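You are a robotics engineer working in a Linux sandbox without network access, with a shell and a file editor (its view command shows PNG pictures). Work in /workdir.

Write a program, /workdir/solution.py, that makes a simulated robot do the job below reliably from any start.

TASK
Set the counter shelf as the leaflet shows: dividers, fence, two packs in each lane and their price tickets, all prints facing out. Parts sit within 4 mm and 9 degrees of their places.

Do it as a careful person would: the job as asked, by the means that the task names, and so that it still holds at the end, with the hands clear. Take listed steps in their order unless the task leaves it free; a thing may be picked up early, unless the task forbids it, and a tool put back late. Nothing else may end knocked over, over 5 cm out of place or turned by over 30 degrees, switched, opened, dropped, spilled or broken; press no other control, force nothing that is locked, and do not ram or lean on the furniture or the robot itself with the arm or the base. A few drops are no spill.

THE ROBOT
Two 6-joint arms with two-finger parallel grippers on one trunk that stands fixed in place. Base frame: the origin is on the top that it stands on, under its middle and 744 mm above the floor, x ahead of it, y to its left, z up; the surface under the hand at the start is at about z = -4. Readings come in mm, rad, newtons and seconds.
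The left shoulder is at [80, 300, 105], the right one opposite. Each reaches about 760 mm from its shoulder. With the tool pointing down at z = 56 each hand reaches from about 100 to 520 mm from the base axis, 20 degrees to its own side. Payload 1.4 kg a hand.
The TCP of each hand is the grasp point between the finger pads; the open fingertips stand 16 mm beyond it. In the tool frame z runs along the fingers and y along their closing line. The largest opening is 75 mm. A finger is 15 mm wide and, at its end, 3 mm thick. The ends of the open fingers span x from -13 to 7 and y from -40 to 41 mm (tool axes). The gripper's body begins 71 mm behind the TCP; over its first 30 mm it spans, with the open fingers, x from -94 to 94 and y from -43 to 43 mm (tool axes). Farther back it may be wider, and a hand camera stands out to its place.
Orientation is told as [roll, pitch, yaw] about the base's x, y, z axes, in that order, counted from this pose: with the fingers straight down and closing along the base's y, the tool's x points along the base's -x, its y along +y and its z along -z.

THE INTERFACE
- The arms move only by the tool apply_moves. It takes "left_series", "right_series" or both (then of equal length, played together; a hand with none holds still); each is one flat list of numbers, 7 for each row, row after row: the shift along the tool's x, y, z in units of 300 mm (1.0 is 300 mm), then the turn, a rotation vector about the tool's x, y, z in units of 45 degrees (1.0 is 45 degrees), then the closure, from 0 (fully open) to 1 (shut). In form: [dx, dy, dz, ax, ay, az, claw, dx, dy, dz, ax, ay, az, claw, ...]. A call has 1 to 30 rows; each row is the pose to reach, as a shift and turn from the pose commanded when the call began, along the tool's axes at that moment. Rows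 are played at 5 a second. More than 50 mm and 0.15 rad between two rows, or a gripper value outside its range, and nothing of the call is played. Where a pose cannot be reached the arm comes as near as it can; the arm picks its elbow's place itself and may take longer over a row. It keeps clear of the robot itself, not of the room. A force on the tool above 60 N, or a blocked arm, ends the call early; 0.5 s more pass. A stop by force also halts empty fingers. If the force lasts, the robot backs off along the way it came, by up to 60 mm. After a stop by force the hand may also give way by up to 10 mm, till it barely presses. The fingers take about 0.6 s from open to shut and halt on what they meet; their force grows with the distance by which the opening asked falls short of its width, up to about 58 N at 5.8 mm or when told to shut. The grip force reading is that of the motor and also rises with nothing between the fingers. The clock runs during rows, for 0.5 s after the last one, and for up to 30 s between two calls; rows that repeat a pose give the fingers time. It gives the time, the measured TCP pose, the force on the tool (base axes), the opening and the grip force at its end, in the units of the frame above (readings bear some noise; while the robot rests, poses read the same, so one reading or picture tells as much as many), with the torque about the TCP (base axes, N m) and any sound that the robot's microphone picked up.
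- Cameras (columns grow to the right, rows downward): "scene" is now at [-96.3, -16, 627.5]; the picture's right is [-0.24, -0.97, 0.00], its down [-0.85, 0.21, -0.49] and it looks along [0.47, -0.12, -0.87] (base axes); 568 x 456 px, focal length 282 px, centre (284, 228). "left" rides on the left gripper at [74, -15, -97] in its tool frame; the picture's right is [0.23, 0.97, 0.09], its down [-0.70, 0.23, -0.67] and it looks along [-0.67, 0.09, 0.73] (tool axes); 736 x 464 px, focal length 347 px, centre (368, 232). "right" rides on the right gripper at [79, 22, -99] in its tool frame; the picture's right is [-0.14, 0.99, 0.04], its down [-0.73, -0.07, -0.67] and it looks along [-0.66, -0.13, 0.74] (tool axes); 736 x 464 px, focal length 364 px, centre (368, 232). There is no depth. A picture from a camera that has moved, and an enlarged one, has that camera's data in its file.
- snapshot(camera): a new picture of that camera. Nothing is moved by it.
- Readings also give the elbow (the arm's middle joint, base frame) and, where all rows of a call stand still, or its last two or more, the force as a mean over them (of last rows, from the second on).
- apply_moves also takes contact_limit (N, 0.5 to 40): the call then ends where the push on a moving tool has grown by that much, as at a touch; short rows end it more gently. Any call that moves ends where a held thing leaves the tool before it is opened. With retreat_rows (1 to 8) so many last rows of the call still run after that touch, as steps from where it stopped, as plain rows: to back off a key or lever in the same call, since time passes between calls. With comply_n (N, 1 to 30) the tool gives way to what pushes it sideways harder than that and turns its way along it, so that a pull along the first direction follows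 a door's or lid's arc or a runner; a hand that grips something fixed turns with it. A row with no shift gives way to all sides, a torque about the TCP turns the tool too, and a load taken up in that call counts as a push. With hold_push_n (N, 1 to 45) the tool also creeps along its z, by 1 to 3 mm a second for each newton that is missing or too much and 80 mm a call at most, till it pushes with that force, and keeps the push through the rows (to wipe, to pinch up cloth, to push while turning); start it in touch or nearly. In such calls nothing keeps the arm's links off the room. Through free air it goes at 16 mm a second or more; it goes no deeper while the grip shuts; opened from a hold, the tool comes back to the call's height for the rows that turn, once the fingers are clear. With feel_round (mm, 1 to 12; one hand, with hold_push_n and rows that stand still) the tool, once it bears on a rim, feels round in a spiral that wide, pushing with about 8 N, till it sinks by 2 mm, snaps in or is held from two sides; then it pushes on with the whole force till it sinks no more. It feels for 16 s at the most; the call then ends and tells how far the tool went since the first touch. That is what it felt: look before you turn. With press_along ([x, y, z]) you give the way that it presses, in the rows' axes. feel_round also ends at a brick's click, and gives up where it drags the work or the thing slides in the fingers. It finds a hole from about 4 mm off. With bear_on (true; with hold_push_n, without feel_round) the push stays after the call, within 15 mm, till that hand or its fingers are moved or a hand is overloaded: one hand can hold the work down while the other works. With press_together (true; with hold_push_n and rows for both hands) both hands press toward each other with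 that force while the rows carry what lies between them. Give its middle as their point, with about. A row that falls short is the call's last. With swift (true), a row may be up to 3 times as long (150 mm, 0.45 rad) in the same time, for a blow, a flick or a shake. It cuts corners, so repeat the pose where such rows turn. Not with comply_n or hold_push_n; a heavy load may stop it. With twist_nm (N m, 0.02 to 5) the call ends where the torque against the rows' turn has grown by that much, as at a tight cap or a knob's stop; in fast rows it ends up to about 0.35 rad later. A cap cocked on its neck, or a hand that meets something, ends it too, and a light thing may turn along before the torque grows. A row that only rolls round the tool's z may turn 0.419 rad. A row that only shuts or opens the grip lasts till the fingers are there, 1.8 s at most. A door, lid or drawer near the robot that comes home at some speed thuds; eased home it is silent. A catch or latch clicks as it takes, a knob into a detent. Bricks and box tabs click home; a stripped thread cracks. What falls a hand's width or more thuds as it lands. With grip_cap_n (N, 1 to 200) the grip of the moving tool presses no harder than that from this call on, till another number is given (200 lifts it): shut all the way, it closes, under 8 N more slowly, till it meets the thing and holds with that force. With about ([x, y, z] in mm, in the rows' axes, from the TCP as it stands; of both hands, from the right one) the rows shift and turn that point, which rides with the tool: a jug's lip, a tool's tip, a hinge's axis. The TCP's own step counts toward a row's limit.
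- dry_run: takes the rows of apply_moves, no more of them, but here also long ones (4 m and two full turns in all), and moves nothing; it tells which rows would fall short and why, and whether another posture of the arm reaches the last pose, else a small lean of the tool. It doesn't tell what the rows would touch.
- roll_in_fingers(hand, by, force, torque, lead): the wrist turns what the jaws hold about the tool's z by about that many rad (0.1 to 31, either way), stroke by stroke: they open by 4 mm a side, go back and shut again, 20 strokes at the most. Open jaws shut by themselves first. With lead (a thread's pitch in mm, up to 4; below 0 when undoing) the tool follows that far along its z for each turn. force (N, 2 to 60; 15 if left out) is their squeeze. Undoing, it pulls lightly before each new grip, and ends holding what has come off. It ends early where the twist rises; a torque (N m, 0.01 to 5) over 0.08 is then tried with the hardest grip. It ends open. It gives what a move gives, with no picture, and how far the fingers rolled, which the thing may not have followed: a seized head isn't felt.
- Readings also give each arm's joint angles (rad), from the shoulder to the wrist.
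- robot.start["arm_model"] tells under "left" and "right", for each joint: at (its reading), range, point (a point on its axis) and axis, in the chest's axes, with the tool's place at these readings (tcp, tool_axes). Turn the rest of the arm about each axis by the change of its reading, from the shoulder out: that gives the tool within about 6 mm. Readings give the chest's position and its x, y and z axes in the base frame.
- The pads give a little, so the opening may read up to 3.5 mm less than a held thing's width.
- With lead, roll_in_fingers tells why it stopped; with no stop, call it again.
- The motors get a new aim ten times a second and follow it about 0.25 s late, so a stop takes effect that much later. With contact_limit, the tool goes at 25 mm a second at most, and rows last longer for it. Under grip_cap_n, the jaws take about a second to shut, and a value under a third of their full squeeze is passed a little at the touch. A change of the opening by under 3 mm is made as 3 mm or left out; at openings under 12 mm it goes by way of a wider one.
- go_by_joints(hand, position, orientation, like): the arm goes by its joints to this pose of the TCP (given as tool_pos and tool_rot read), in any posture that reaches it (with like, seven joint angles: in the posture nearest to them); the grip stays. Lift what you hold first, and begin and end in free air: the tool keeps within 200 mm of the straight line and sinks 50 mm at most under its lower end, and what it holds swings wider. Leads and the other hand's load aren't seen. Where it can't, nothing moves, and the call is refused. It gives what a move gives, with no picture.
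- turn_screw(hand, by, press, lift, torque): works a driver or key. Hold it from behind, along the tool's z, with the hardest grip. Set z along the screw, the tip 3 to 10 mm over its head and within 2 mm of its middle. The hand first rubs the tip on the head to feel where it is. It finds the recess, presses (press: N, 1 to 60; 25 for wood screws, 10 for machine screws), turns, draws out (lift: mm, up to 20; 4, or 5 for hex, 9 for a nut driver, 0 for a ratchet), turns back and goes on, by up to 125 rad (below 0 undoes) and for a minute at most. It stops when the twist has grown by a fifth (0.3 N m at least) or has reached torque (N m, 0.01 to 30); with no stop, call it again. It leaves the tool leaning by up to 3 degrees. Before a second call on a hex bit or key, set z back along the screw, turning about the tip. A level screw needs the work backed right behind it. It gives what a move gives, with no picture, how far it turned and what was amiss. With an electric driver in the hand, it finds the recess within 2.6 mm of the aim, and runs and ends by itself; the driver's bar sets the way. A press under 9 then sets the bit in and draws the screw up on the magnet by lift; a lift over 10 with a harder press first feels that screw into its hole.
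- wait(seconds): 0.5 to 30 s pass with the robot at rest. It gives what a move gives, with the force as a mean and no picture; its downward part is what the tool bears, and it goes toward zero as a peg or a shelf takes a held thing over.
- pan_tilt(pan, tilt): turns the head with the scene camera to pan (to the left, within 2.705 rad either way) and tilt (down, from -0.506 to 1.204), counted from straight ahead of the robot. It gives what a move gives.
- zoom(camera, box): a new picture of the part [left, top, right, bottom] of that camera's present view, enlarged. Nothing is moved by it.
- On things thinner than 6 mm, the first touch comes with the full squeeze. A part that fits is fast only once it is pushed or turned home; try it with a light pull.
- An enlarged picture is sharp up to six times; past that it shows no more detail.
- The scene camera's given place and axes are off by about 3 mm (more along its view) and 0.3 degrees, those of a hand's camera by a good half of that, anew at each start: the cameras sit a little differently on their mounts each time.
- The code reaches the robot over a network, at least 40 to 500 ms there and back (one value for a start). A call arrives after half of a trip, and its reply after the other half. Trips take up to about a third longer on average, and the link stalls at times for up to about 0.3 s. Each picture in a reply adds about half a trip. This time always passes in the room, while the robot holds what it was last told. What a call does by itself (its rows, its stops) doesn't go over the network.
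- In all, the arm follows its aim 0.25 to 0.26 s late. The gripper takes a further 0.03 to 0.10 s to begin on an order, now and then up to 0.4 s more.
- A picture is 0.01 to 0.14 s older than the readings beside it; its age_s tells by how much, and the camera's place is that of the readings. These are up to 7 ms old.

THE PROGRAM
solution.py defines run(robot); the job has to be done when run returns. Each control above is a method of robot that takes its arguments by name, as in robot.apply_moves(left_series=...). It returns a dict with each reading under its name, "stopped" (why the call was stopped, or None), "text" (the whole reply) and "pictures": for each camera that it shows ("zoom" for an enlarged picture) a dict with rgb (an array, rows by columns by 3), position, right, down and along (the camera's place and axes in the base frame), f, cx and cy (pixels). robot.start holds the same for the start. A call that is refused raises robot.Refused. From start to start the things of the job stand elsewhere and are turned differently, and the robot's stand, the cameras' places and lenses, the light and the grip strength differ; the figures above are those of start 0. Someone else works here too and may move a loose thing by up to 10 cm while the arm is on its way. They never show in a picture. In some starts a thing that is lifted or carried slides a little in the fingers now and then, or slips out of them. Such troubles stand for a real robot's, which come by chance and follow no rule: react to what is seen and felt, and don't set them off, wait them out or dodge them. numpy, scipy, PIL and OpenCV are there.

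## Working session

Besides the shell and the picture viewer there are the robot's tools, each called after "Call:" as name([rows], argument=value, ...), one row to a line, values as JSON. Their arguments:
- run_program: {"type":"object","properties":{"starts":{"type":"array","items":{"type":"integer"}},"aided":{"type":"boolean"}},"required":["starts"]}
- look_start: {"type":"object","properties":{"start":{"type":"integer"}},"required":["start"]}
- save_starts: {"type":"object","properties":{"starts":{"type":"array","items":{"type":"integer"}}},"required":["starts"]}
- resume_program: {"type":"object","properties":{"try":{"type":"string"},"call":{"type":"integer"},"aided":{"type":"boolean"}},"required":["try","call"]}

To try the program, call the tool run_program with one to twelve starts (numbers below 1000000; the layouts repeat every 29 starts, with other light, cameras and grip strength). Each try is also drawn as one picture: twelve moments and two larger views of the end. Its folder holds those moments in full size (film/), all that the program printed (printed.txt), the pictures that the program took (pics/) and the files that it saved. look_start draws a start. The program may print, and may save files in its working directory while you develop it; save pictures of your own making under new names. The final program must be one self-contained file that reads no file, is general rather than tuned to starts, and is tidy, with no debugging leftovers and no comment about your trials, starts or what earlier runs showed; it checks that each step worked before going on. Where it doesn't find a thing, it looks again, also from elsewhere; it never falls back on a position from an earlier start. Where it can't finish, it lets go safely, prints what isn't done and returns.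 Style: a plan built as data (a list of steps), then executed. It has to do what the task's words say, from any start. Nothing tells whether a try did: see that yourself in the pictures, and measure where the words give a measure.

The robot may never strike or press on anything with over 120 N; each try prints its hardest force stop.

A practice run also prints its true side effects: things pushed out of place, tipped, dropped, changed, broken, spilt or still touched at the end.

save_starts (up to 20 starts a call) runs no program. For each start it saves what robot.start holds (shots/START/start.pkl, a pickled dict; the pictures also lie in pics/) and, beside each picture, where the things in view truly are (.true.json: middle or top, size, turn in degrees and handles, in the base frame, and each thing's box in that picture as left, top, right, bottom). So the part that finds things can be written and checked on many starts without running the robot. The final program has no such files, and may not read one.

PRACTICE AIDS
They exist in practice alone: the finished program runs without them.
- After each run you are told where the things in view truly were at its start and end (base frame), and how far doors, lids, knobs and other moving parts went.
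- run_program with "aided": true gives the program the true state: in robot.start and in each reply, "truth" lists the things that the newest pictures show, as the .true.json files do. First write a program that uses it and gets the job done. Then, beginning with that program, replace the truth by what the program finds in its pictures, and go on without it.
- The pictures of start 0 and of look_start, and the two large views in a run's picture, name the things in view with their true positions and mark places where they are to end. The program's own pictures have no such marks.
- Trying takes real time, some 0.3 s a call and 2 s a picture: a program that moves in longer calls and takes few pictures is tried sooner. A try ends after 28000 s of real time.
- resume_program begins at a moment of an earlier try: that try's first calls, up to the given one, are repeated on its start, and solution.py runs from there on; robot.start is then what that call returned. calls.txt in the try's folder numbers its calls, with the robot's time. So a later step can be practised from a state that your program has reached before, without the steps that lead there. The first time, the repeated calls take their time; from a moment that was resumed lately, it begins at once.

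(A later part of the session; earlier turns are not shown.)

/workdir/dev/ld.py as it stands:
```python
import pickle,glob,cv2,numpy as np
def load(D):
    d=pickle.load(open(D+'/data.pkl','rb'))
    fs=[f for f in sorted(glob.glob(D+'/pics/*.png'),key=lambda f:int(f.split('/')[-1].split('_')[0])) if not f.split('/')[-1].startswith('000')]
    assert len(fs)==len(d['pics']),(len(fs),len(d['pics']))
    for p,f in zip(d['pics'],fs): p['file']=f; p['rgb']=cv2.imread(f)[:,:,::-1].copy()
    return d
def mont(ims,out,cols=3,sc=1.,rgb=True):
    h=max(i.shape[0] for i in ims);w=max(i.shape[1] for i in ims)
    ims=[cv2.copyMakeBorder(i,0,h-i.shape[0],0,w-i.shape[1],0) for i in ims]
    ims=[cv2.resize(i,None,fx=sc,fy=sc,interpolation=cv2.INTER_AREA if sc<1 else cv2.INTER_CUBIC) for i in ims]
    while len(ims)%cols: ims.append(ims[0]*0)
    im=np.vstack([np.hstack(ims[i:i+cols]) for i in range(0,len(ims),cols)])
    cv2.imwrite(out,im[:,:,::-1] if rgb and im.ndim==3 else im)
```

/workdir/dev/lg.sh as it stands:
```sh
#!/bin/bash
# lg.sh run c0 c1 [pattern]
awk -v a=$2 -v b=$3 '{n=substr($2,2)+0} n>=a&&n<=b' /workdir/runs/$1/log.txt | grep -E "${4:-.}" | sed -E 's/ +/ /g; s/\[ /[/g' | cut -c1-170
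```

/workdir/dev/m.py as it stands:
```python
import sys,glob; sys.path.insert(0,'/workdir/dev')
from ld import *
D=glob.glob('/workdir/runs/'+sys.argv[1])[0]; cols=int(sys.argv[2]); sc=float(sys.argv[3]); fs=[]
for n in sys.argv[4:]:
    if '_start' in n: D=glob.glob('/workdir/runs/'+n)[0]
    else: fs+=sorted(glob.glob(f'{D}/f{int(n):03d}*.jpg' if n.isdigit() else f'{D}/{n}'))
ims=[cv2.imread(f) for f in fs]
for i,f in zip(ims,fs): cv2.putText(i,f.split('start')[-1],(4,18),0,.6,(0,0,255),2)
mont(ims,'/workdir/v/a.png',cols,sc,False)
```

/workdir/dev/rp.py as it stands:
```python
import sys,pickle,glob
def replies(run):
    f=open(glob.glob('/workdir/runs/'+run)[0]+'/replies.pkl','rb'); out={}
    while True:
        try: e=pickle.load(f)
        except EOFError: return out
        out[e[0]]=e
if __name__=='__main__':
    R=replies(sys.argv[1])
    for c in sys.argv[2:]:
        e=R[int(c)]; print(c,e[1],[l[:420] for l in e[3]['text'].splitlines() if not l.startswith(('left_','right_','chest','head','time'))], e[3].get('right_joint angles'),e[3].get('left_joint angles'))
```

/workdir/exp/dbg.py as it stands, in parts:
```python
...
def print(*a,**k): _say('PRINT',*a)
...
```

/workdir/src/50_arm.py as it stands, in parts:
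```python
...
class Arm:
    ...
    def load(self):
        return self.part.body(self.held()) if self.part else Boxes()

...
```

```bash
cd /workdir && python - <<'E'
import pickle,glob
for run in sorted(glob.glob('runs/038_*')+glob.glob('runs/039_*')):
    f=open(run+'/replies.pkl','rb'); t=0; out=[]
    while True:
        try: c,n,k,r,p=pickle.load(f)
        except EOFError: break
        if n=='apply_moves':
            h='left' if 'left_series' in k else 'right'; cap=k.get('grip_cap_n'); crack='heard: crack' in r['text']
            if (cap or crack) and r[h+'_gripper_width']>26: out.append(f"[{75*(1-k[h+'_series'][-1]):.0f}@{cap} {r['time']-t:.1f}s {r[h+'_gripper_width']}/{r[h+'_grasp_force']}"+'!'*crack+']')
        t=r.get('time',t)
    print(run,' '.join(out))
E
```

```text
runs/038_start32 [71@6 1.5s 72.0/0.0] [0@6 2.8s 52.6/8.1] [0@6 1.2s 52.6/7.5] [61@6 2.0s 60.6/0.1] [71@11 1.9s 71.1/0.0] [0@11 2.6s 54.0/10.2] [0@11 1.2s 54.0/9.8] [60@11 2.1s 60.0/0.1] [71@6 1.7s 71.1/0.0] [0@6 3.3s 47.9/0.0!] [0@6 1.7s 46.9/5.0] [0@6 1.1s 46.9/5.6] [60@6 3.2s 61.0/0.1] [60@9 1.5s 61.0/0.1] [0@9 1.8s 53.4/6.6] [0@9 1.2s 53.4/7.4] [63@9 3.2s 62.3/0.0]
runs/038_start49 [70@6 1.8s 69.0/0.0] [0@6 2.8s 50.3/8.2] [0@6 1.2s 50.3/8.2] [59@6 1.4s 59.3/0.0] [70@11 2.0s 70.2/0.1] [0@11 2.7s 51.5/12.1] [0@11 1.2s 51.5/12.8] [62@11 1.4s 62.8/0.0] [70@6 1.9s 69.4/0.0] [0@6 3.3s 45.6/1.1!] [0@6 1.2s 44.9/6.7] [0@6 1.2s 44.9/6.3] [59@6 3.2s 58.9/0.1] [70@9 1.9s 69.8/0.0] [0@9 2.6s 51.1/7.2] [0@9 1.2s 51.1/7.7] [62@9 2.3s 62.0/0.0]
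runs/038_start51 [54@6 2.0s 54.0/0.0] [0@6 2.6s 35.9/4.0] [0@6 1.2s 35.9/4.0] [54@6 1.4s 53.9/0.0] [67@6 1.9s 67.8/0.1] [0@6 3.6s 44.5/4.3!] [0@6 1.2s 44.9/6.3] [59@6 3.4s 58.9/0.0] [67@11 1.9s 68.0/0.1] [0@11 2.7s 49.4/12.9] [0@11 1.2s 49.4/13.5] [60@11 3.5s 60.4/0.0] [49@6 2.3s 47.4/0.1] [0@6 2.8s 32.9/16.8] [0@6 1.2s 33.0/5.9] [54@6 1.4s 54.0/0.0] [67@6 2.0s 67.0/0.0] [0@6 3.4s 44.9/21.5!] [0@6 1.2s 45.1/6.9] [0@6 2.7s 45.1/7.1] [59@6 1.4s 59.2/0.1] [58@9 1.8s 59.2/0.0] [0@9 2.3s 48.8/12.3] [0@9 1.2s 48.8/11.9] [57@9 2.4s 56.7/0.0]
runs/038_start52 [69@6 2.5s 69.2/0.1] [0@6 3.7s 44.5/15.7!] [0@6 1.9s 41.0/6.1] [0@6 1.4s 41.0/5.6] [69@6 1.6s 69.2/0.0] [69@6 2.3s 69.2/0.2] [69@6 2.8s 69.2/0.1] [0@6 3.0s 49.8/7.4] [0@6 1.4s 49.8/7.3] [58@6 3.1s 57.8/0.0] [55@11 2.9s 55.9/0.0] [0@11 3.6s 38.0/11.7] [0@11 1.3s 38.0/11.5] [55@11 1.6s 55.1/0.1] [69@11 3.4s 69.2/0.1] [0@11 3.1s 52.1/12.0] [0@11 1.4s 52.1/12.1] [62@11 4.5s 61.9/0.1] [69@6 2.9s 69.2/0.0] [0@6 2.9s 49.8/7.6] [0@6 1.3s 49.8/7.1] [0@None 4.5s 39.5/0.5!] [69@6 3.0s 68.8/0.0] [0@6 3.1s 50.9/6.7] [0@6 1.4s 50.9/6.6] [69@6 1.6s 69.2/0.1] [69@6 2.8s 69.2/0.1] [0@6 3.1s 50.5/9.8] [0@6 1.3s 50.5/9.5] [61@6 1.4s 61.6/0.0] [69@9 2.6s 69.5/0.0] [0@9 3.1s 50.9/11.8] [0@9 1.4s 50.9/12.3] [58@9 4.4s 58.1/0.0]
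runs/039_start32 [71@200 1.6s 71.1/0.0] [57@200 1.8s 57.0/0.1] [52@200 1.4s 53.0/4.8] [56@200 1.1s 56.0/0.1] [52@200 1.2s 52.4/8.7] [61@200 2.2s 60.4/0.0] [71@200 1.5s 71.1/0.0] [57@200 1.6s 57.0/0.1] [52@200 1.2s 54.0/10.7] [57@200 1.8s 56.2/0.1] [42@200 1.4s 42.2/0.0] [38@200 1.6s 39.3/16.1] [43@200 1.1s 43.3/0.0] [39@200 1.4s 39.5/6.0] [43@200 1.2s 42.6/0.0] [38@200 1.3s 39.3/10.8] [57@200 1.3s 56.4/0.1] [71@200 1.7s 71.4/0.1] [57@200 1.5s 56.4/0.1] [52@200 1.2s 54.0/16.6] [58@200 1.2s 58.0/0.1] [53@200 1.3s 54.0/5.4] [57@200 1.2s 57.0/0.1] [52@200 1.4s 54.0/9.5] [61@200 1.3s 61.0/0.1] [71@200 1.7s 71.1/0.1] [57@200 1.6s 57.0/0.1] [52@200 1.3s 53.0/5.4] [56@200 1.2s 56.0/0.0] [52@200 1.1s 51.5/0.9] [71@200 1.7s 70.7/0.1] [57@200 1.6s 56.6/0.0] [52@200 1.2s 52.1/1.2] [56@200 1.2s 56.0/0.1] [51@200 1.3s 51.7/3.5] [55@200 1.2s 54.5/0.1] [50@200 1.1s 50.5/0.1!] [71@200 1.7s 71.4/0.0] [57@200 1.8s 56.4/0.0] [52@200 1.2s 52.4/0.0] [56@200 1.2s 55.5/0.0] [51@200 1.3s 51.5/0.1] [55@200 1.2s 54.5/0.1] [50@200 1.2s 50.5/0.1] [54@200 1.2s 53.6/0.1] [49@200 1.3s 49.6/0.0] [53@200 1.2s 52.4/0.1] [48@200 1.4s 48.5/0.0] [52@200 1.2s 51.5/0.0] [47@200 1.2s 47.5/0.1] [51@200 1.2s 50.5/0.1] [46@200 1.3s 46.5/0.1] [50@200 1.2s 49.6/0.1] [45@200 1.2s 44.6/9.4] [71@200 1.4s 71.6/0.0] [71@200 1.5s 71.6/0.0] [57@200 1.6s 56.6/0.0] [52@200 1.4s 52.6/0.1] [56@200 1.2s 55.7/0.1] [51@200 1.2s 51.7/0.0] [55@200 1.1s 54.5/0.0] [50@200 1.2s 50.5/0.0] [54@200 1.2s 53.6/0.1] [49@200 1.3s 49.6/0.0] [53@200 1.2s 52.6/0.0] [48@200 1.4s 48.6/0.1] [52@200 1.1s 51.7/0.1] [47@200 1.2s 47.7/0.2] [51@200 1.2s 50.5/0.0] [46@200 1.3s 46.5/0.1] [50@200 1.2s 49.6/0.0] [45@200 1.6s 44.6/8.8] [71@200 1.4s 71.6/0.0] [71@200 1.5s 71.6/0.0] [57@200 1.9s 56.6/0.0] [52@200 1.4s 52.6/0.2] [56@200 1.1s 55.7/0.1] [51@200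 1.2s 51.7/0.1] [55@200 1.2s 54.5/0.0] [50@200 1.2s 50.5/0.0] [54@200 1.2s 53.6/0.1] [49@200 1.3s 49.6/0.0] [53@200 1.2s 52.6/0.1] [48@200 1.2s 48.6/0.1] [52@200 1.1s 51.7/0.1] [47@200 1.2s 47.7/0.0] [51@200 1.2s 50.5/0.0] [46@200 1.3s 46.5/0.1] [50@200 1.2s 49.6/0.0] [45@200 1.2s 44.6/9.2] [71@200 1.7s 71.6/0.2] [71@200 1.7s 71.6/0.0] [57@200 1.6s 56.6/0.1] [52@200 1.7s 53.4/7.2] [60@200 2.5s 60.4/0.0] [71@200 1.5s 71.4/0.1] [57@200 1.8s 56.4/0.0] [52@200 1.2s 52.4/0.1] [56@200 1.1s 55.5/0.0] [51@200 1.2s 51.5/0.1] [55@200 1.2s 54.3/0.1] [50@200 1.4s 50.4/0.0] [54@200 1.1s 53.4/0.1] [49@200 1.2s 49.4/0.0] [53@200 1.2s 52.4/0.0] [48@200 1.3s 48.5/0.2] [52@200 1.2s 51.5/0.1] [47@200 1.4s 47.3/0.0] [51@200 1.2s 50.4/0.0] [46@200 1.3s 46.4/0.0] [50@200 1.2s 49.4/0.0] [45@200 1.2s 44.5/9.5] [71@200 1.4s 71.4/0.0] [71@200 1.5s 71.4/0.0] [57@200 1.8s 56.4/0.1] [52@200 1.2s 52.4/0.0] [56@200 1.1s 55.5/0.0] [51@200 1.2s 51.5/0.1] [55@200 1.2s 54.5/0.0] [50@200 1.3s 50.5/0.0] [54@200 1.2s 53.6/0.1] [49@200 1.2s 49.6/0.0] [53@200 1.2s 52.4/0.1] [48@200 1.3s 48.5/0.1] [52@200 1.2s 51.5/0.1] [47@200 1.4s 47.5/0.1] [51@200 1.1s 50.5/0.1] [46@200 1.2s 46.5/0.1] [50@200 1.2s 49.6/0.1] [45@200 1.3s 44.6/9.2] [71@200 1.4s 71.6/0.2] [71@200 1.5s 71.6/0.2] [57@200 1.6s 56.6/0.1] [52@200 1.3s 52.6/0.2] [56@200 1.2s 55.7/0.0] [51@200 1.2s 51.7/0.0] [55@200 1.2s 54.5/0.0] [50@200 1.3s 50.5/0.0] [54@200 1.2s 53.6/0.1] [49@200 1.2s 49.6/0.0] [53@200 1.2s 52.6/0.1] [48@200 1.3s 48.6/0.1] [52@200 1.2s 51.7/0.1] [47@200 1.2s 47.7/0.0] [51@200 1.2s 50.5/0.0] [46@200 1.2s 46.5/0.1] [50@200 1.1s 49.6/0.0] [45@200 1.2s 44.6/8.9] [71@200 1.4s 71.6/0.0] [57@200 1.7s 56.6/0.1] [42@200 1.5s 42.6/0.0] [38@200 1.2s 38.8/5.8] [42@200 1.2s 41.6/0.1] [37@200 1.9s 37.4/2.1] [71@200 1.7s 71.4/0.1] [57@200 1.7s 56.4/0.1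] [48@200 1.7s 47.3/0.1] [42@200 1.6s 42.4/0.0] [38@200 1.4s 37.6/0.9] [41@200 1.2s 41.6/0.0] [37@200 1.3s 37.4/3.2] [40@200 1.2s 40.5/0.0] [36@200 1.3s 35.7/0.2!] [49@200 1.8s 48.8/0.1] [57@200 1.7s 56.8/0.0] [71@200 1.7s 70.9/0.0] [57@200 1.6s 56.8/0.0] [52@200 1.4s 51.9/0.2] [56@200 1.1s 55.9/0.0] [51@200 1.4s 50.7/0.2] [55@200 1.2s 54.7/0.0] [50@200 1.4s 49.8/0.1] [54@200 1.1s 53.8/0.0] [49@200 1.2s 48.8/0.1] [53@200 1.2s 52.8/0.1] [48@200 1.3s 47.9/0.1] [52@200 1.2s 51.9/0.0] [47@200 1.2s 46.7/0.1] [51@200 1.1s 50.7/0.0] [46@200 1.2s 46.0/0.1] [50@200 1.2s 50.0/0.2] [45@200 1.4s 45.4/2.9] [71@200 1.3s 71.4/0.0] [71@200 1.5s 71.4/0.1] [57@200 1.6s 56.4/0.1] [52@200 1.3s 52.4/0.1] [56@200 1.2s 55.5/0.1] [51@200 1.4s 51.5/0.1] [55@200 1.2s 54.3/0.1] [50@200 1.3s 50.4/0.0] [54@200 1.2s 53.4/0.0] [49@200 1.2s 49.4/0.1] [53@200 1.2s 52.4/0.0] [48@200 1.3s 48.5/0.1] [52@200 1.2s 51.5/0.2] [47@200 1.4s 47.3/0.1] [51@200 1.1s 50.4/0.0] [46@200 1.2s 46.4/0.0] [50@200 1.2s 49.4/0.1] [45@200 1.5s 44.6/9.1] [71@200 1.4s 71.6/0.1] [71@200 1.5s 71.6/0.1] [57@200 1.8s 56.6/0.0] [52@200 1.4s 52.6/0.0] [56@200 1.1s 55.7/0.1] [51@200 1.4s 51.7/0.1] [55@200 1.2s 54.5/0.0] [50@200 1.4s 50.5/0.0] [54@200 1.1s 53.6/0.1] [49@200 1.2s 49.6/0.0] [53@200 1.2s 52.6/0.1] [48@200 1.4s 48.6/0.0] [52@200 1.2s 51.7/0.1] [47@200 1.2s 47.7/0.1] [51@200 1.1s 50.5/0.0] [46@200 1.4s 46.5/0.1] [50@200 1.2s 49.6/0.0] [45@200 1.2s 44.6/9.7] [71@200 1.4s 71.6/0.1] [71@200 1.5s 71.6/0.0] [57@200 1.6s 56.6/0.1] [52@200 1.2s 52.6/0.1] [56@200 1.1s 55.7/0.1] [51@200 1.2s 51.7/0.0] [55@200 1.2s 54.5/0.1] [50@200 1.3s 50.5/0.0] [54@200 1.2s 53.6/0.0] [49@200 1.2s 49.6/0.0] [53@200 1.2s 52.6/0.1] [48@200 1.3s 48.6/0.0] [52@200 1.2s 51.7/0.2] [47@200 1.4s 47.7/0.1] [51@200 1.1s 50.5/0.1] [46@200 1.4s 46.5/0.0] [50@200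 1.2s 49.6/0.1] [45@200 1.5s 44.6/9.2] [71@200 1.4s 71.6/0.1] [71@200 1.5s 71.6/0.0] [57@200 1.8s 56.6/0.1] [52@200 1.3s 52.6/0.1] [56@200 1.2s 55.7/0.0] [51@200 1.2s 51.7/0.1] [55@200 1.2s 54.5/0.2] [50@200 1.3s 50.5/0.0] [54@200 1.2s 53.6/0.1] [49@200 1.2s 49.6/0.1] [53@200 1.2s 52.6/0.0] [48@200 1.3s 48.6/0.0] [52@200 1.2s 51.7/0.1] [47@200 1.2s 47.7/0.1] [51@200 1.1s 50.5/0.3] [46@200 1.2s 46.5/0.0] [50@200 1.2s 49.6/0.0] [45@200 1.6s 44.6/9.4] [71@200 1.3s 71.6/0.1] [71@200 1.5s 71.6/0.1] [57@200 1.6s 56.6/0.1] [52@200 1.3s 52.6/0.1] [56@200 1.2s 55.7/0.0] [51@200 1.4s 51.7/0.0] [55@200 1.2s 54.5/0.1] [50@200 1.2s 50.5/0.0] [54@200 1.2s 53.6/0.0] [49@200 1.3s 49.6/0.0] [53@200 1.2s 52.6/0.1] [48@200 1.2s 48.6/0.1] [52@200 1.1s 51.7/0.0] [47@200 1.3s 47.7/0.1] [51@200 1.2s 50.5/0.1] [46@200 1.3s 46.5/0.0] [50@200 1.2s 49.6/0.0] [45@200 1.2s 44.6/9.4] [71@200 1.4s 71.6/0.0] [71@200 1.4s 71.6/0.1] [57@200 1.8s 56.6/0.0] [52@200 1.2s 52.6/0.0] [56@200 1.1s 55.7/0.0] [51@200 1.2s 51.7/0.0] [55@200 1.2s 54.5/0.0] [50@200 1.3s 50.5/0.1] [54@200 1.2s 53.6/0.0] [49@200 1.4s 49.6/0.0] [53@200 1.2s 52.6/0.0] [48@200 1.3s 48.6/0.0] [52@200 1.2s 51.7/0.0] [47@200 1.4s 47.7/0.1] [51@200 1.1s 50.5/0.2] [46@200 1.4s 46.5/0.0] [50@200 1.2s 49.6/0.1] [45@200 1.2s 44.6/9.2] [71@200 1.3s 71.6/0.1] [71@200 1.5s 71.6/0.0] [57@200 1.5s 56.6/0.0] [52@200 1.2s 52.6/0.1] [56@200 1.2s 55.7/0.0] [51@200 1.3s 51.7/0.0] [55@200 1.2s 54.5/0.1] [50@200 1.4s 50.5/0.0] [54@200 1.2s 53.6/0.1] [49@200 1.3s 49.6/0.0] [53@200 1.2s 52.6/0.0] [48@200 1.4s 48.6/0.0] [52@200 1.2s 51.7/0.1] [47@200 1.3s 47.7/0.0] [51@200 1.2s 50.5/0.0] [46@200 1.4s 46.5/0.0] [50@200 1.1s 49.6/0.0] [45@200 1.2s 44.6/9.2] [71@200 1.4s 71.6/0.0] [71@200 1.5s 71.6/0.0] [57@200 1.8s 56.6/0.0] [52@200 1.5s 52.6/0.0] [56@200 1.2s 55.7/0.1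] [51@200 1.4s 51.7/0.0] [55@200 1.1s 54.5/0.1] [50@200 1.2s 50.5/0.1] [54@200 1.2s 53.6/0.0] [49@200 1.3s 49.6/0.0] [53@200 1.2s 52.6/0.0] [48@200 1.4s 48.6/0.1] [52@200 1.1s 51.7/0.1] [47@200 1.2s 47.7/0.0] [51@200 1.2s 50.5/0.1] [46@200 1.4s 46.5/0.1] [50@200 1.1s 49.6/0.1] [45@200 1.2s 44.6/9.6] [71@200 1.4s 71.6/0.1] [71@200 1.5s 71.6/0.1] [57@200 1.6s 56.6/0.1] [52@200 1.4s 52.6/0.1] [56@200 1.1s 55.7/0.0] [51@200 1.4s 51.7/0.1] [55@200 1.2s 54.5/0.1] [50@200 1.4s 50.5/0.1] [54@200 1.1s 53.6/0.1] [49@200 1.2s 49.6/0.1] [53@200 1.2s 52.6/0.1] [48@200 1.3s 48.6/0.0] [52@200 1.2s 51.7/0.1] [47@200 1.4s 47.7/0.1] [51@200 1.1s 50.5/0.0] [46@200 1.4s 46.5/0.0] [50@200 1.2s 49.6/0.1] [45@200 1.2s 44.6/9.4] [71@200 1.3s 71.6/0.1] [71@200 1.5s 71.6/0.1] [57@200 1.8s 56.6/0.0] [52@200 1.2s 52.6/0.1] [56@200 1.2s 55.7/0.0] [51@200 1.3s 51.7/0.0] [55@200 1.2s 54.5/0.2] [50@200 1.3s 50.5/0.1] [54@200 1.1s 53.6/0.1] [49@200 1.2s 49.6/0.1] [53@200 1.2s 52.6/0.1] [48@200 1.3s 48.6/0.1] [52@200 1.2s 51.7/0.1] [47@200 1.2s 47.7/0.0] [51@200 1.1s 50.5/0.1] [46@200 1.4s 46.5/0.1] [50@200 1.2s 49.6/0.1] [45@200 1.3s 44.6/9.4] [71@200 1.4s 71.6/0.0] [71@200 1.5s 71.6/0.0] [57@200 1.5s 56.6/0.0] [52@200 1.2s 52.6/0.0] [56@200 1.2s 55.7/0.1] [51@200 1.3s 51.7/0.1] [55@200 1.2s 54.5/0.1] [50@200 1.6s 50.5/0.0] [54@200 1.2s 53.6/0.0] [49@200 1.3s 49.6/0.1] [53@200 1.2s 52.6/0.0] [48@200 1.4s 48.6/0.1] [52@200 1.1s 51.7/0.1] [47@200 1.4s 47.7/0.1] [51@200 1.2s 50.5/0.0] [46@200 1.3s 46.5/0.1] [50@200 1.2s 49.6/0.2] [45@200 1.6s 44.6/9.2] [71@200 1.4s 71.6/0.1] [71@200 1.5s 71.6/0.1] [57@200 1.8s 56.6/0.1] [52@200 1.3s 52.6/0.0] [56@200 1.2s 55.7/0.1] [51@200 1.6s 51.7/0.0] [55@200 1.1s 54.5/0.0] [50@200 1.4s 50.5/0.1] [54@200 1.2s 53.6/0.0] [49@200 1.4s 49.6/0.1] [53@200 1.3s 52.6/0.1] [48@200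 1.2s 48.6/0.1] [52@200 1.2s 51.7/0.1] [47@200 1.2s 47.7/0.1] [51@200 1.1s 50.5/0.1] [46@200 1.2s 46.5/0.1] [50@200 1.2s 49.6/0.1] [45@200 1.5s 44.6/9.3] [71@200 1.4s 71.6/0.1] [71@200 1.4s 71.6/0.1] [57@200 1.6s 56.6/0.1] [52@200 1.3s 52.6/0.0] [56@200 1.2s 55.7/0.1] [51@200 1.2s 51.7/0.1] [55@200 1.1s 54.5/0.0] [50@200 1.2s 50.5/0.0] [54@200 1.2s 53.6/0.2] [49@200 1.4s 49.6/0.0] [53@200 1.2s 52.6/0.0] [48@200 1.4s 48.6/0.1] [52@200 1.1s 51.7/0.1] [47@200 1.2s 47.7/0.1] [51@200 1.2s 50.5/0.0] [46@200 1.3s 46.5/0.1] [50@200 1.2s 49.6/0.0] [45@200 1.6s 44.6/9.3] [71@200 1.4s 71.6/0.1] [71@200 1.6s 71.6/0.1] [71@200 1.5s 71.6/0.1] [57@200 1.4s 56.6/0.0] [52@200 1.4s 52.6/0.1] [56@200 1.2s 55.7/0.1] [51@200 1.3s 51.7/0.0] [55@200 1.2s 54.5/0.0] [50@200 1.2s 50.5/0.1] [54@200 1.2s 53.6/0.1] [49@200 1.1s 49.6/0.1] [53@200 1.2s 52.6/0.0] [48@200 1.2s 48.6/0.1] [52@200 1.2s 51.7/0.1] [47@200 1.3s 47.7/0.1] [51@200 1.2s 50.5/0.1] [46@200 1.2s 46.5/0.1] [50@200 1.2s 49.6/0.1] [45@200 1.5s 44.6/8.8] [71@200 1.4s 71.6/0.0]
runs/039_start49 [70@200 1.8s 69.8/0.1] [55@200 1.6s 55.0/0.0] [51@200 1.2s 50.3/8.9] [59@200 2.3s 59.3/0.0] [64@200 1.9s 64.0/0.1] [55@200 1.6s 55.0/0.1] [51@200 1.6s 51.1/0.2!] [54@200 1.2s 54.2/0.1] [50@200 1.2s 49.9/0.1] [53@200 1.2s 53.0/0.1] [49@200 1.3s 49.1/0.0] [52@200 1.2s 52.3/0.1] [48@200 1.4s 48.0/0.0] [51@200 1.2s 51.1/0.1] [47@200 1.2s 47.2/0.0] [50@200 1.2s 49.9/0.1] [46@200 1.3s 46.0/0.1] [49@200 1.2s 49.1/0.1] [45@200 1.4s 44.1/8.8] [64@200 1.4s 64.0/0.0] [61@200 2.1s 61.2/0.0] [55@200 1.6s 55.0/0.1] [51@200 1.2s 51.1/0.1] [54@200 1.2s 54.2/0.1] [50@200 1.4s 49.9/0.0] [53@200 1.2s 53.0/0.0] [49@200 1.4s 49.1/0.1] [52@200 1.1s 52.3/0.0] [48@200 1.2s 48.0/0.1] [51@200 1.2s 51.1/0.0] [47@200 1.4s 47.2/0.1] [50@200 1.2s 49.9/0.0] [46@200 1.3s 46.0/0.3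] [49@200 1.2s 49.1/0.1] [45@200 1.4s 45.2/0.1] [48@200 1.2s 48.4/0.1] [44@200 1.4s 44.1/0.1] [61@200 1.4s 61.2/0.0] [61@200 1.6s 61.2/0.0] [55@200 1.7s 55.4/0.2] [51@200 1.4s 51.1/0.0] [54@200 1.1s 54.2/0.0] [50@200 1.4s 50.3/0.0] [53@200 1.2s 53.0/0.0] [49@200 1.4s 49.1/0.1] [52@200 1.2s 52.3/0.0] [48@200 1.2s 48.4/0.0] [51@200 1.1s 51.1/0.0] [47@200 1.4s 47.2/0.6] [50@200 1.2s 50.3/0.0] [46@200 1.2s 46.0/0.1] [49@200 1.2s 49.1/0.0] [45@200 1.4s 45.2/0.1] [48@200 1.1s 48.4/0.0] [44@200 1.2s 44.1/0.0] [61@200 1.4s 61.2/0.1] [63@200 1.6s 64.4/0.0] [55@200 1.7s 55.4/0.1] [51@200 1.3s 51.1/0.0] [54@200 1.2s 54.2/0.1] [50@200 1.4s 50.3/0.0] [53@200 1.2s 53.0/0.0] [49@200 1.2s 49.1/0.2] [52@200 1.1s 52.3/0.2] [48@200 1.4s 48.4/0.1] [51@200 1.2s 51.1/0.1] [47@200 1.2s 47.2/0.1] [50@200 1.2s 50.3/0.0] [46@200 1.3s 46.0/0.0] [49@200 1.2s 49.1/0.1] [45@200 1.4s 45.2/0.0] [48@200 1.2s 48.4/0.0] [44@200 1.2s 44.1/0.0] [63@200 1.4s 63.2/0.0] [61@200 1.5s 60.1/0.0] [70@200 1.6s 70.2/0.1] [55@200 1.6s 55.4/0.1] [51@200 1.6s 51.9/5.4] [55@200 1.2s 54.6/0.0] [50@200 1.5s 51.9/9.9] [62@200 3.2s 62.8/0.0] [70@200 1.8s 69.8/0.1] [55@200 1.6s 55.8/0.1] [51@200 1.4s 51.1/2.2] [54@200 1.2s 54.2/0.1] [50@200 1.2s 50.3/9.0] [59@200 1.2s 59.3/0.0] [70@200 1.8s 70.2/0.0] [55@200 1.7s 55.4/0.1] [51@200 1.5s 50.7/11.2] [61@200 3.3s 60.8/0.0] [60@200 1.6s 60.8/0.0] [60@200 1.7s 60.8/0.0] [59@200 1.7s 60.8/0.0] [60@200 1.6s 60.8/0.1] [55@200 1.9s 55.8/0.1] [51@200 1.2s 50.7/0.1] [54@200 1.2s 55.0/0.1] [50@200 1.6s 49.9/0.1] [53@200 1.1s 53.8/0.1] [49@200 1.4s 48.8/0.0] [52@200 1.2s 52.6/0.1] [48@200 1.2s 48.0/0.1] [51@200 1.2s 51.9/0.0] [47@200 1.2s 46.8/0.1] [50@200 1.1s 50.7/0.0] [46@200 1.4s 45.6/0.0] [49@200 1.2s 49.9/0.2] [45@200 1.2s 44.9/0.3] [48@200 1.2s 48.8/0.1] [44@200 1.4s 43.7/0.2] [60@200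 1.3s 59.7/0.2] [59@200 1.5s 59.7/0.0] [59@200 1.6s 59.7/0.1] [59@200 1.6s 59.7/0.0] [55@200 1.5s 55.8/0.1] [51@200 1.4s 50.7/0.1] [54@200 1.1s 55.0/0.0] [50@200 1.2s 49.9/0.1] [53@200 1.2s 52.6/0.0] [49@200 1.4s 48.8/0.0] [52@200 1.2s 52.6/0.0] [48@200 1.3s 48.0/0.1] [51@200 1.2s 51.9/0.0] [47@200 1.2s 46.8/0.4] [50@200 1.2s 49.9/0.1] [46@200 1.4s 46.0/0.3] [49@200 1.1s 48.8/0.1] [45@200 1.4s 44.9/0.4] [48@200 1.2s 48.0/0.1] [44@200 1.2s 44.1/0.4] [59@200 1.4s 58.9/0.0] [70@200 1.8s 69.8/0.2] [55@200 1.6s 55.0/0.0] [51@200 1.2s 49.9/8.2] [70@200 1.4s 69.8/0.1] [70@200 1.6s 69.8/0.0] [55@200 1.7s 55.0/0.0] [51@200 2.1s 51.1/2.7] [54@200 1.2s 55.0/0.0] [50@200 1.2s 50.7/3.5] [54@200 1.2s 53.4/0.0] [49@200 1.2s 49.5/0.1!] [70@200 1.8s 69.4/0.0] [70@200 1.6s 69.4/0.1] [56@200 1.8s 55.4/0.1] [41@200 1.6s 41.3/0.0] [37@200 1.2s 37.1/4.3] [41@200 1.2s 40.2/0.0] [36@200 1.6s 36.3/0.1] [56@200 1.8s 56.2/0.1] [59@200 1.6s 59.3/0.1] [55@200 1.5s 55.4/0.0] [51@200 1.4s 51.1/0.1] [54@200 1.2s 54.2/0.1] [50@200 1.2s 50.3/0.0] [53@200 1.2s 53.0/0.2] [49@200 1.3s 49.1/0.4] [52@200 1.2s 52.3/0.1] [48@200 1.4s 48.4/0.0] [51@200 1.2s 51.1/0.1] [47@200 1.4s 47.2/0.1] [50@200 1.1s 50.3/0.1] [46@200 1.4s 46.0/0.5] [49@200 1.2s 49.1/0.0] [45@200 1.2s 45.2/0.1] [48@200 1.2s 48.4/0.0] [44@200 1.4s 44.5/0.7] [59@200 1.3s 59.3/0.0] [60@200 1.7s 59.3/0.1] [55@200 1.4s 55.4/0.2] [51@200 1.4s 51.5/0.1] [54@200 1.2s 54.2/0.0] [50@200 1.4s 50.3/0.1] [53@200 1.2s 53.4/0.0] [49@200 1.3s 48.4/0.1] [52@200 1.4s 52.3/0.1] [48@200 1.4s 48.4/0.1] [51@200 1.2s 51.5/0.0] [47@200 1.2s 47.2/0.0] [50@200 1.2s 50.3/0.0] [46@200 1.4s 45.2/0.0] [49@200 1.3s 49.1/0.0] [45@200 1.2s 45.2/0.0] [48@200 1.2s 48.4/0.1] [44@200 1.2s 44.5/0.0] [60@200 1.4s 59.3/0.1] [59@200 1.6s 59.3/0.0] [55@200 1.5s 55.4/0.0] [51@200 1.4s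 51.5/0.1] [54@200 1.2s 54.2/0.0] [50@200 1.3s 50.3/0.1] [53@200 1.2s 53.4/0.0] [49@200 1.2s 48.4/0.1] [52@200 1.2s 52.3/0.2] [48@200 1.4s 47.6/0.2] [51@200 1.2s 51.5/0.2] [47@200 1.3s 47.6/0.2] [50@200 1.2s 50.3/0.2] [46@200 1.2s 45.2/0.0] [49@200 1.2s 49.5/0.0] [45@200 1.4s 44.5/0.1] [48@200 1.1s 48.4/0.0] [44@200 1.6s 43.7/0.8] [59@200 1.4s 58.5/0.1] [59@200 1.6s 58.5/0.1] [55@200 1.4s 55.4/0.1] [51@200 1.2s 50.7/0.7] [54@200 1.2s 54.6/0.0] [50@200 1.2s 49.5/0.6] [53@200 1.1s 53.4/0.0] [49@200 1.4s 48.8/0.5] [52@200 1.2s 52.6/0.1] [48@200 1.4s 48.0/0.4] [51@200 1.2s 51.9/0.2] [47@200 1.4s 47.2/0.9] [50@200 1.1s 49.9/0.1] [46@200 1.4s 46.0/0.2] [49@200 1.2s 49.1/0.1] [45@200 1.4s 44.9/0.3] [48@200 1.2s 48.0/0.3] [44@200 1.4s 44.1/0.9] [59@200 1.3s 59.3/0.0] [59@200 1.7s 59.3/0.2] [55@200 1.5s 55.0/0.0] [51@200 1.3s 51.1/0.1] [54@200 1.2s 54.2/0.0] [50@200 1.2s 49.9/0.0] [53@200 1.2s 53.0/0.0] [49@200 1.2s 49.1/0.1] [52@200 1.2s 52.3/0.0] [48@200 1.3s 48.0/0.0] [51@200 1.2s 51.1/0.0] [47@200 1.2s 47.2/0.1] [50@200 1.2s 49.9/0.2] [46@200 1.6s 46.0/0.1] [49@200 1.2s 49.1/0.0] [45@200 1.3s 45.2/0.1] [48@200 1.2s 48.0/0.0] [44@200 1.2s 44.1/0.1] [59@200 1.4s 59.3/0.1]
runs/039_start51 [54@200 1.9s 54.0/0.1] [40@200 1.7s 40.0/0.0] [35@200 1.6s 35.7/3.8] [39@200 1.2s 38.7/0.0] [34@200 1.4s 34.4/2.0] [54@200 1.9s 54.4/0.1] [54@200 1.7s 54.4/0.1] [40@200 1.6s 39.4/0.1] [35@200 1.2s 35.2/0.1!] [67@200 1.9s 67.2/0.1] [53@200 1.6s 53.2/0.1] [48@200 1.5s 48.9/4.5] [52@200 1.2s 51.9/0.1] [48@200 1.2s 48.1/0.0] [54@200 1.9s 54.1/0.0] [67@200 1.9s 67.2/0.1] [53@200 1.7s 53.2/0.0] [48@200 1.4s 49.5/6.8] [60@200 2.5s 60.4/0.0] [48@200 2.3s 48.4/0.0] [40@200 1.5s 39.4/0.1] [35@200 1.5s 34.6/0.1!] [67@200 2.0s 66.8/0.1] [53@200 1.7s 52.6/0.1] [48@200 1.1s 48.3/11.3] [49@200 1.7s 48.3/10.9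] [56@200 2.0s 56.1/0.0] [54@200 1.7s 53.1/0.1] [40@200 1.7s 40.0/0.1] [35@200 1.2s 35.9/4.0] [39@200 1.2s 38.9/0.1] [34@200 1.3s 34.4/1.0] [58@200 2.0s 57.6/0.0] [67@200 1.9s 67.0/0.1] [53@200 1.7s 52.9/0.1] [48@200 1.2s 49.0/6.3] [67@200 1.4s 67.0/0.0] [67@200 2.0s 67.6/0.1] [53@200 1.8s 52.6/0.1] [48@200 1.7s 48.8/0.1] [67@200 1.9s 67.6/0.1] [67@200 1.7s 67.6/0.1] [53@200 1.7s 52.6/0.1] [48@200 1.4s 48.8/0.0] [52@200 1.2s 51.8/0.2] [47@200 1.4s 47.7/0.1] [51@200 1.2s 50.7/0.1] [46@200 1.4s 46.4/12.4] [59@200 2.5s 58.3/0.0] [65@200 1.9s 65.2/0.0] [53@200 1.7s 53.2/0.1] [48@200 1.4s 49.0/3.7] [52@200 1.2s 52.0/0.1] [48@200 1.3s 47.9/0.0!] [64@200 1.9s 63.9/0.0] [53@200 1.7s 52.9/0.0] [48@200 1.5s 48.9/0.0] [52@200 1.2s 51.9/0.0] [47@200 1.2s 47.9/0.1] [51@200 1.2s 50.9/0.0] [46@200 1.4s 46.9/0.1] [50@200 1.2s 49.9/0.1] [45@200 1.4s 45.9/0.0] [49@200 1.2s 48.9/0.1] [44@200 1.4s 44.9/0.0] [48@200 1.3s 47.9/0.1] [43@200 1.4s 43.9/0.1] [47@200 1.2s 46.9/0.1] [42@200 1.7s 42.4/2.4] [46@200 1.2s 46.5/0.0] [42@200 1.4s 42.3/4.6] [64@200 1.4s 64.3/0.0] [54@200 1.7s 54.3/0.0] [67@200 2.0s 67.3/0.0] [56@200 2.0s 56.2/0.1] [53@200 1.5s 53.2/0.1] [48@200 1.3s 48.3/0.1] [52@200 1.2s 52.4/0.1] [47@200 1.2s 47.2/0.1] [51@200 1.2s 51.3/0.0] [46@200 1.4s 46.4/0.0] [50@200 1.2s 50.2/0.0] [45@200 1.4s 45.3/0.1] [49@200 1.3s 49.4/0.0] [44@200 1.2s 44.2/0.0] [48@200 1.2s 48.3/0.1] [43@200 1.4s 43.4/0.3] [47@200 1.2s 47.4/0.1] [42@200 1.2s 42.9/2.5] [46@200 1.2s 45.9/0.0] [42@200 1.3s 41.7/0.1] [56@200 1.9s 56.7/0.1] [53@200 1.6s 52.6/0.0] [48@200 1.6s 48.1/10.2] [56@200 3.6s 56.1/0.1] [56@200 1.7s 56.1/0.0] [53@200 1.5s 53.1/0.0] [48@200 1.4s 48.1/0.0] [52@200 1.2s 52.0/0.2] [47@200 1.4s 47.1/0.1] [51@200 1.3s 51.1/0.0] [46@200 1.4s 46.0/0.0] [50@200 1.2s 50.1/0.0] [45@200 1.2s 45.1/0.1] [49@200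 1.2s 49.0/0.0] [44@200 1.2s 44.1/0.0] [48@200 1.2s 48.1/0.0] [43@200 1.4s 43.0/0.0] [47@200 1.2s 47.1/0.0] [42@200 1.5s 42.1/0.1] [46@200 1.2s 46.0/0.1] [41@200 1.2s 41.1/0.0] [56@200 1.4s 56.1/0.0] [46@200 1.9s 46.0/0.0] [60@200 1.9s 60.1/0.1] [62@200 1.7s 63.1/0.1] [59@200 1.8s 59.1/0.1] [47@200 1.9s 47.1/0.2] [58@200 1.9s 58.0/0.1] [45@200 1.9s 44.1/0.0] [45@200 1.7s 44.1/0.2] [60@200 2.0s 60.1/0.1] [58@200 1.7s 60.1/0.1] [63@200 1.7s 63.1/0.0] [46@200 1.9s 46.0/0.0] [65@200 2.1s 65.1/0.0] [45@200 2.0s 45.1/0.1] [61@200 1.9s 61.0/0.1]
runs/039_start52 [69@200 2.3s 69.2/0.1] [55@200 2.1s 55.1/0.0] [50@200 1.4s 50.9/6.5] [61@200 3.0s 61.2/0.0] [55@200 2.6s 55.1/0.0] [41@200 2.1s 41.0/0.1] [36@200 1.6s 38.0/11.2] [55@200 1.6s 55.1/0.0] [69@200 2.6s 69.2/0.0] [55@200 2.1s 55.1/0.0] [50@200 1.6s 52.1/12.1] [62@200 3.0s 61.9/0.1] [69@200 3.0s 69.2/0.2] [55@200 2.0s 55.1/0.0] [50@200 1.4s 50.9/6.0] [54@200 1.4s 54.0/0.0] [50@200 1.3s 49.8/7.3] [69@200 2.6s 69.5/0.1] [69@200 2.5s 69.2/0.0] [55@200 2.1s 55.1/0.0] [50@200 1.6s 50.9/6.2] [55@200 3.2s 55.1/0.1] [41@200 2.1s 41.0/0.0] [36@200 1.5s 37.2/7.2] [55@200 1.6s 55.1/0.0] [69@200 2.3s 69.5/0.0] [55@200 2.1s 54.7/0.1] [50@200 1.9s 50.5/0.1!] [69@200 2.6s 69.5/0.1] [69@200 2.4s 69.5/0.0] [55@200 2.2s 54.7/0.1] [50@200 1.7s 50.2/0.0!] [55@200 2.4s 55.1/0.0] [41@200 2.2s 41.0/0.0] [36@200 1.5s 37.6/7.2] [55@200 1.6s 55.5/0.0] [69@200 2.6s 69.5/0.0] [55@200 2.2s 54.3/0.0] [50@200 1.5s 50.5/0.1] [54@200 1.4s 53.6/0.1] [49@200 1.6s 49.4/0.0] [53@200 1.4s 52.4/0.1] [48@200 1.5s 48.6/0.1] [52@200 1.4s 51.7/0.0] [47@200 1.6s 47.5/0.1] [51@200 1.3s 50.5/0.1] [46@200 6.2s 46.7/1.0] [50@200 1.4s 49.8/0.0] [45@200 1.6s 44.8/0.2] [69@200 2.6s 68.8/0.1] [55@200 2.5s 55.5/0.0] [41@200 2.1s 41.4/0.1] [36@200 1.5s 37.6/7.6] [55@200 1.5s 55.5/0.1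] [69@200 2.3s 69.5/0.1] [55@200 2.1s 54.7/0.0] [50@200 1.5s 49.8/0.2!] [69@200 2.6s 68.8/0.1] [55@200 2.2s 54.7/0.0] [50@200 1.4s 49.8/0.0] [54@200 1.4s 54.0/0.0] [49@200 1.5s 49.0/0.0] [53@200 1.4s 52.8/0.0] [48@200 1.4s 47.9/0.0] [52@200 1.4s 52.1/0.1] [47@200 1.5s 46.7/0.1] [51@200 1.4s 50.9/0.0] [46@200 1.4s 46.0/0.1] [50@200 1.4s 49.8/0.0] [45@200 1.5s 44.8/0.2] [49@200 1.4s 49.0/0.1] [44@200 1.4s 44.5/2.3] [48@200 1.4s 48.3/0.0] [43@200 1.5s 44.1/4.5] [69@200 1.6s 69.2/0.1] [69@200 2.4s 69.2/0.0] [69@200 2.4s 69.2/0.1] [55@200 2.2s 55.1/0.0] [50@200 1.6s 50.2/0.1] [54@200 1.3s 54.0/0.0] [49@200 1.4s 49.0/0.0] [53@200 1.4s 52.8/0.1] [48@200 1.7s 47.9/0.1] [52@200 1.4s 52.1/0.1] [47@200 1.4s 47.1/0.0] [51@200 1.4s 50.9/0.0] [46@200 1.5s 46.0/0.1] [50@200 1.4s 50.2/0.0] [45@200 1.4s 44.8/0.4] [49@200 1.4s 49.0/0.0] [44@200 1.6s 44.5/1.5] [48@200 1.3s 47.1/0.1] [43@200 1.6s 44.1/4.5] [69@200 1.6s 69.2/0.0] [69@200 2.4s 69.2/0.0] [69@200 2.4s 69.2/0.1] [69@200 2.4s 69.2/0.0] [69@200 2.3s 69.2/0.0] [69@200 2.3s 69.2/0.0] [55@200 1.9s 55.1/0.0] [50@200 1.4s 50.2/0.1] [54@200 1.4s 54.0/0.2] [49@200 1.5s 49.0/0.0] [53@200 1.4s 52.8/0.1] [48@200 1.4s 47.9/0.1] [52@200 1.3s 52.1/0.0] [47@200 1.6s 47.1/0.1] [51@200 1.4s 50.9/0.1] [46@200 1.8s 46.4/1.6] [50@200 1.4s 49.4/0.2] [45@200 1.5s 46.0/4.0] [49@200 1.4s 49.0/0.0] [45@200 1.8s 45.6/7.6] [58@200 3.1s 58.5/0.1] [59@200 2.6s 58.9/0.0] [55@200 1.9s 54.7/0.1] [50@200 1.6s 49.8/0.0] [54@200 1.3s 54.0/0.0] [49@200 1.4s 49.0/0.1] [53@200 1.4s 52.8/0.1] [48@200 1.5s 47.9/0.0] [52@200 1.4s 52.1/0.0] [47@200 1.4s 46.7/0.0] [51@200 1.4s 50.9/0.1] [46@200 1.5s 46.4/1.8] [50@200 1.4s 50.2/0.0] [45@200 1.4s 46.0/4.8] [49@200 1.4s 49.0/0.1] [45@200 1.5s 44.1/0.0] [59@200 2.6s 58.5/0.0] [58@200 2.3s 58.5/0.0] [55@200 1.9s 54.7/0.0] [50@200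 1.4s 49.0/8.0] [69@200 1.6s 69.2/0.0] [55@200 2.5s 55.1/0.0] [41@200 2.1s 41.0/0.1] [36@200 1.8s 37.2/6.1] [40@200 1.3s 40.3/0.1] [36@200 1.4s 36.1/8.0] [55@200 1.6s 55.1/0.1] [69@200 2.6s 69.2/0.0] [55@200 2.1s 55.1/0.1] [50@200 1.5s 50.2/1.3] [54@200 1.4s 53.2/0.1] [49@200 1.4s 49.8/2.6] [53@200 1.3s 52.8/0.0] [48@200 1.3s 48.6/0.0!] [69@200 2.6s 69.5/0.0] [69@200 2.4s 69.5/0.0] [69@200 2.3s 69.5/0.1] [55@200 2.5s 55.9/0.1] [41@200 2.1s 40.7/0.1] [36@200 1.8s 35.3/8.5] [55@200 1.6s 55.5/0.1] [58@200 2.4s 58.5/0.0] [69@200 3.0s 69.2/0.3] [55@200 2.5s 55.5/0.0] [69@200 2.5s 69.2/0.1] [55@200 2.5s 55.5/0.1] [48@200 2.5s 47.1/0.0] [58@200 2.3s 58.5/0.0] [55@200 2.0s 54.3/0.3] [50@200 1.6s 50.5/0.1] [54@200 1.3s 53.6/0.3] [49@200 1.6s 49.4/0.1] [53@200 1.4s 52.4/0.2] [48@200 1.5s 48.6/0.6] [52@200 1.4s 51.7/0.0] [47@200 1.4s 47.5/1.3] [51@200 1.4s 50.5/0.5] [46@200 1.5s 46.7/0.0] [50@200 1.4s 49.8/0.0] [45@200 1.4s 44.1/8.7] [58@200 1.6s 58.1/0.1] [55@200 2.5s 55.5/0.1] [69@200 2.6s 69.2/0.1] [69@200 2.3s 69.2/0.1] [55@200 2.5s 55.5/0.1] [55@200 2.3s 55.5/0.1] [69@200 2.5s 69.2/0.0] [69@200 2.3s 69.2/0.1]
```

```bash
cd /workdir && dev/lg.sh 042_start51 840 882 'MOVE|glide' | tail -6; dev/lg.sh 042_start51 925 1400 'MOVE|STEP' | cut -c1-150; python dev/m.py 042_start51 2 1.0 155 158; python dev/rp.py 042_start51 890 899
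```

```text
 842 c864 glide 2 off [0.8 0.2 0.8] trim [-0.4 -4.8 2.4]
 848 c866 glide 13 off [-0.9 -0.6 -3.2] trim [-0.4 -4.8 0.3]
 848 c870 MOVE orange pack ('left', 'shelf', 0.7, [400.0, 431.0], [325.0, 17.0], 'z', [0.0, 0.47, -0.88], 'y', [-1.0, 0.0, 0.0])
 860 c876 glide 3 off [0.3 -1. -1.5] trim [-0.4 -4.8 0.3]
 864 c878 glide 7 off [-0.7 -0.6 -1.8] trim [-0.5 -4.5 0.5]
 871 c882 glide 6 off [-1.8 0.8 -2.6] trim [-0.3 -4.3 1.2]
 981 c966 STEP pack orange False
 1014 c977 MOVE yellow pack ('left', 'shelf', 0.6, [405.0, 281.0], [335.0, 147.0], 'z', [0.0, 0.57, -0.82], 'y', [-1.0, 0.0, 0.0])
 1029 c986 MOVE yellow pack ('left', 'shelf', 1.6, [405.0, 281.0], [335.0, 147.0], 'z', [0.0, 0.57, -0.82], 'y', [-1.0, 0.0, 0.0])
 1043 c995 MOVE yellow pack ('left', 'shelf', 2.4, [405.0, 281.0], [335.0, 147.0], 'z', [0.0, 0.17, -0.98], 'y', [-1.0, 0.0, 0.0])
 1057 c1004 MOVE yellow pack ('left', 'shelf', 2.6, [405.0, 281.0], [335.0, 147.0], 'z', [0.0, 0.57, -0.82], 'y', [-1.0, 0.0, 0.0])
 1072 c1013 MOVE yellow pack ('left', 'shelf', 3.4, [404.0, 281.0], [335.0, 147.0], 'z', [0.0, 0.17, -0.98], 'y', [-1.0, 0.0, 0.0])
 1086 c1020 STEP pack yellow False
 1105 c1028 MOVE orange pack ('left', 'shelf', 1.1, [388.0, 478.0], [325.0, 17.0], 'z', [0.0, 0.72, -0.69], 'y', [-1.0, 0.0, 0.0])
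 1124 c1037 MOVE orange pack ('left', 'shelf', 2.1, [389.0, 478.0], [325.0, 17.0], 'z', [0.0, 0.72, -0.69], 'y', [-1.0, 0.0, 0.0])
 1139 c1046 MOVE orange pack ('left', 'shelf', 3.1, [389.0, 477.0], [325.0, 17.0], 'z', [0.0, 0.72, -0.69], 'y', [-1.0, 0.0, 0.0])
 1154 c1059 MOVE orange pack ('left', 'shelf', 4.1, [389.0, 478.0], [325.0, 17.0], 'z', [0.0, 0.72, -0.69], 'y', [-1.0, 0.0, 0.0])
 1172 c1072 MOVE orange pack ('left', 'relay', 4.3, [390.0, 478.0], [112.0, -80.0], 'z', [-0.17, 0.0, -0.98], 'y', [0.0, -1.0, 0.0])
 1194 c1079 STEP pack orange False
 1194 c1085 MOVE yellow pack ('left', 'shelf', 4.0, [404.0, 281.0], [335.0, 147.0], 'z', [0.0, 0.57, -0.82], 'y', [-1.0, 0.0, 0.0])
 1216 c1099 MOVE yellow pack ('left', 'shelf', 4.4, [405.0, 281.0], [335.0, 147.0], 'z', [0.0, 0.17, -0.98], 'y', [-1.0, 0.0, 0.0])
 1233 c1113 MOVE yellow pack ('left', 'shelf', 4.9, [405.0, 281.0], [335.0, 147.0], 'z', [0.0, 0.57, -0.82], 'y', [-1.0, 0.0, 0.0])
 1251 c1127 MOVE yellow pack ('right', 'relay', 5.3, [508.0, -251.0], [128.0, 16.0], 'z', [0.0, -0.47, -0.88], 'y', [1.0, 0.0, 0.0])
 1318 c1200 MOVE yellow pack ('left', 'shelf', 1.0, [129.0, 15.0], [335.0, 147.0], 'z', [0.0, 0.57, -0.82], 'y', [-1.0, 0.0, 0.0])
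 1407 c1247 STEP pack yellow True
 1427 c1261 MOVE orange pack ('left', 'relay', 4.6, [389.0, 478.0], [128.0, -64.0], 'z', [0.0, 0.0, -1.0], 'y', [0.0, 1.0, 0.0])
 1540 c1331 STEP pack orange False
 1562 c1339 MOVE red pack ('left', 'relay', 4.0, [494.0, 373.0], [400.0, 464.0], 'z', [0.17, 0.0, -0.98], 'y', [0.0, 1.0, 0.0])
 1636 c1385 MOVE red pack ('left', 'shelf', 0.7, [401.0, 464.0], [299.0, 215.0], 'z', [0.0, 0.34, -0.94], 'y', [-1.0, 0.0, 0.0])
890 apply_moves ["left joints allow a turn about the tool's z of: [2.967, -1.222]"] [0.01, -0.597, 0.0, 1.492, -0.185, 1.576, -0.012] [0.885, 0.276, 0.0, 1.45, 1.114, 1.887, 0.716]
899 apply_moves ["left joints allow a turn about the tool's z of: [2.967, -1.222]"] [0.01, -0.597, 0.0, 1.492, -0.185, 1.576, -0.012] [0.873, 0.248, 0.0, 1.491, 1.079, 1.866, 0.71]
```

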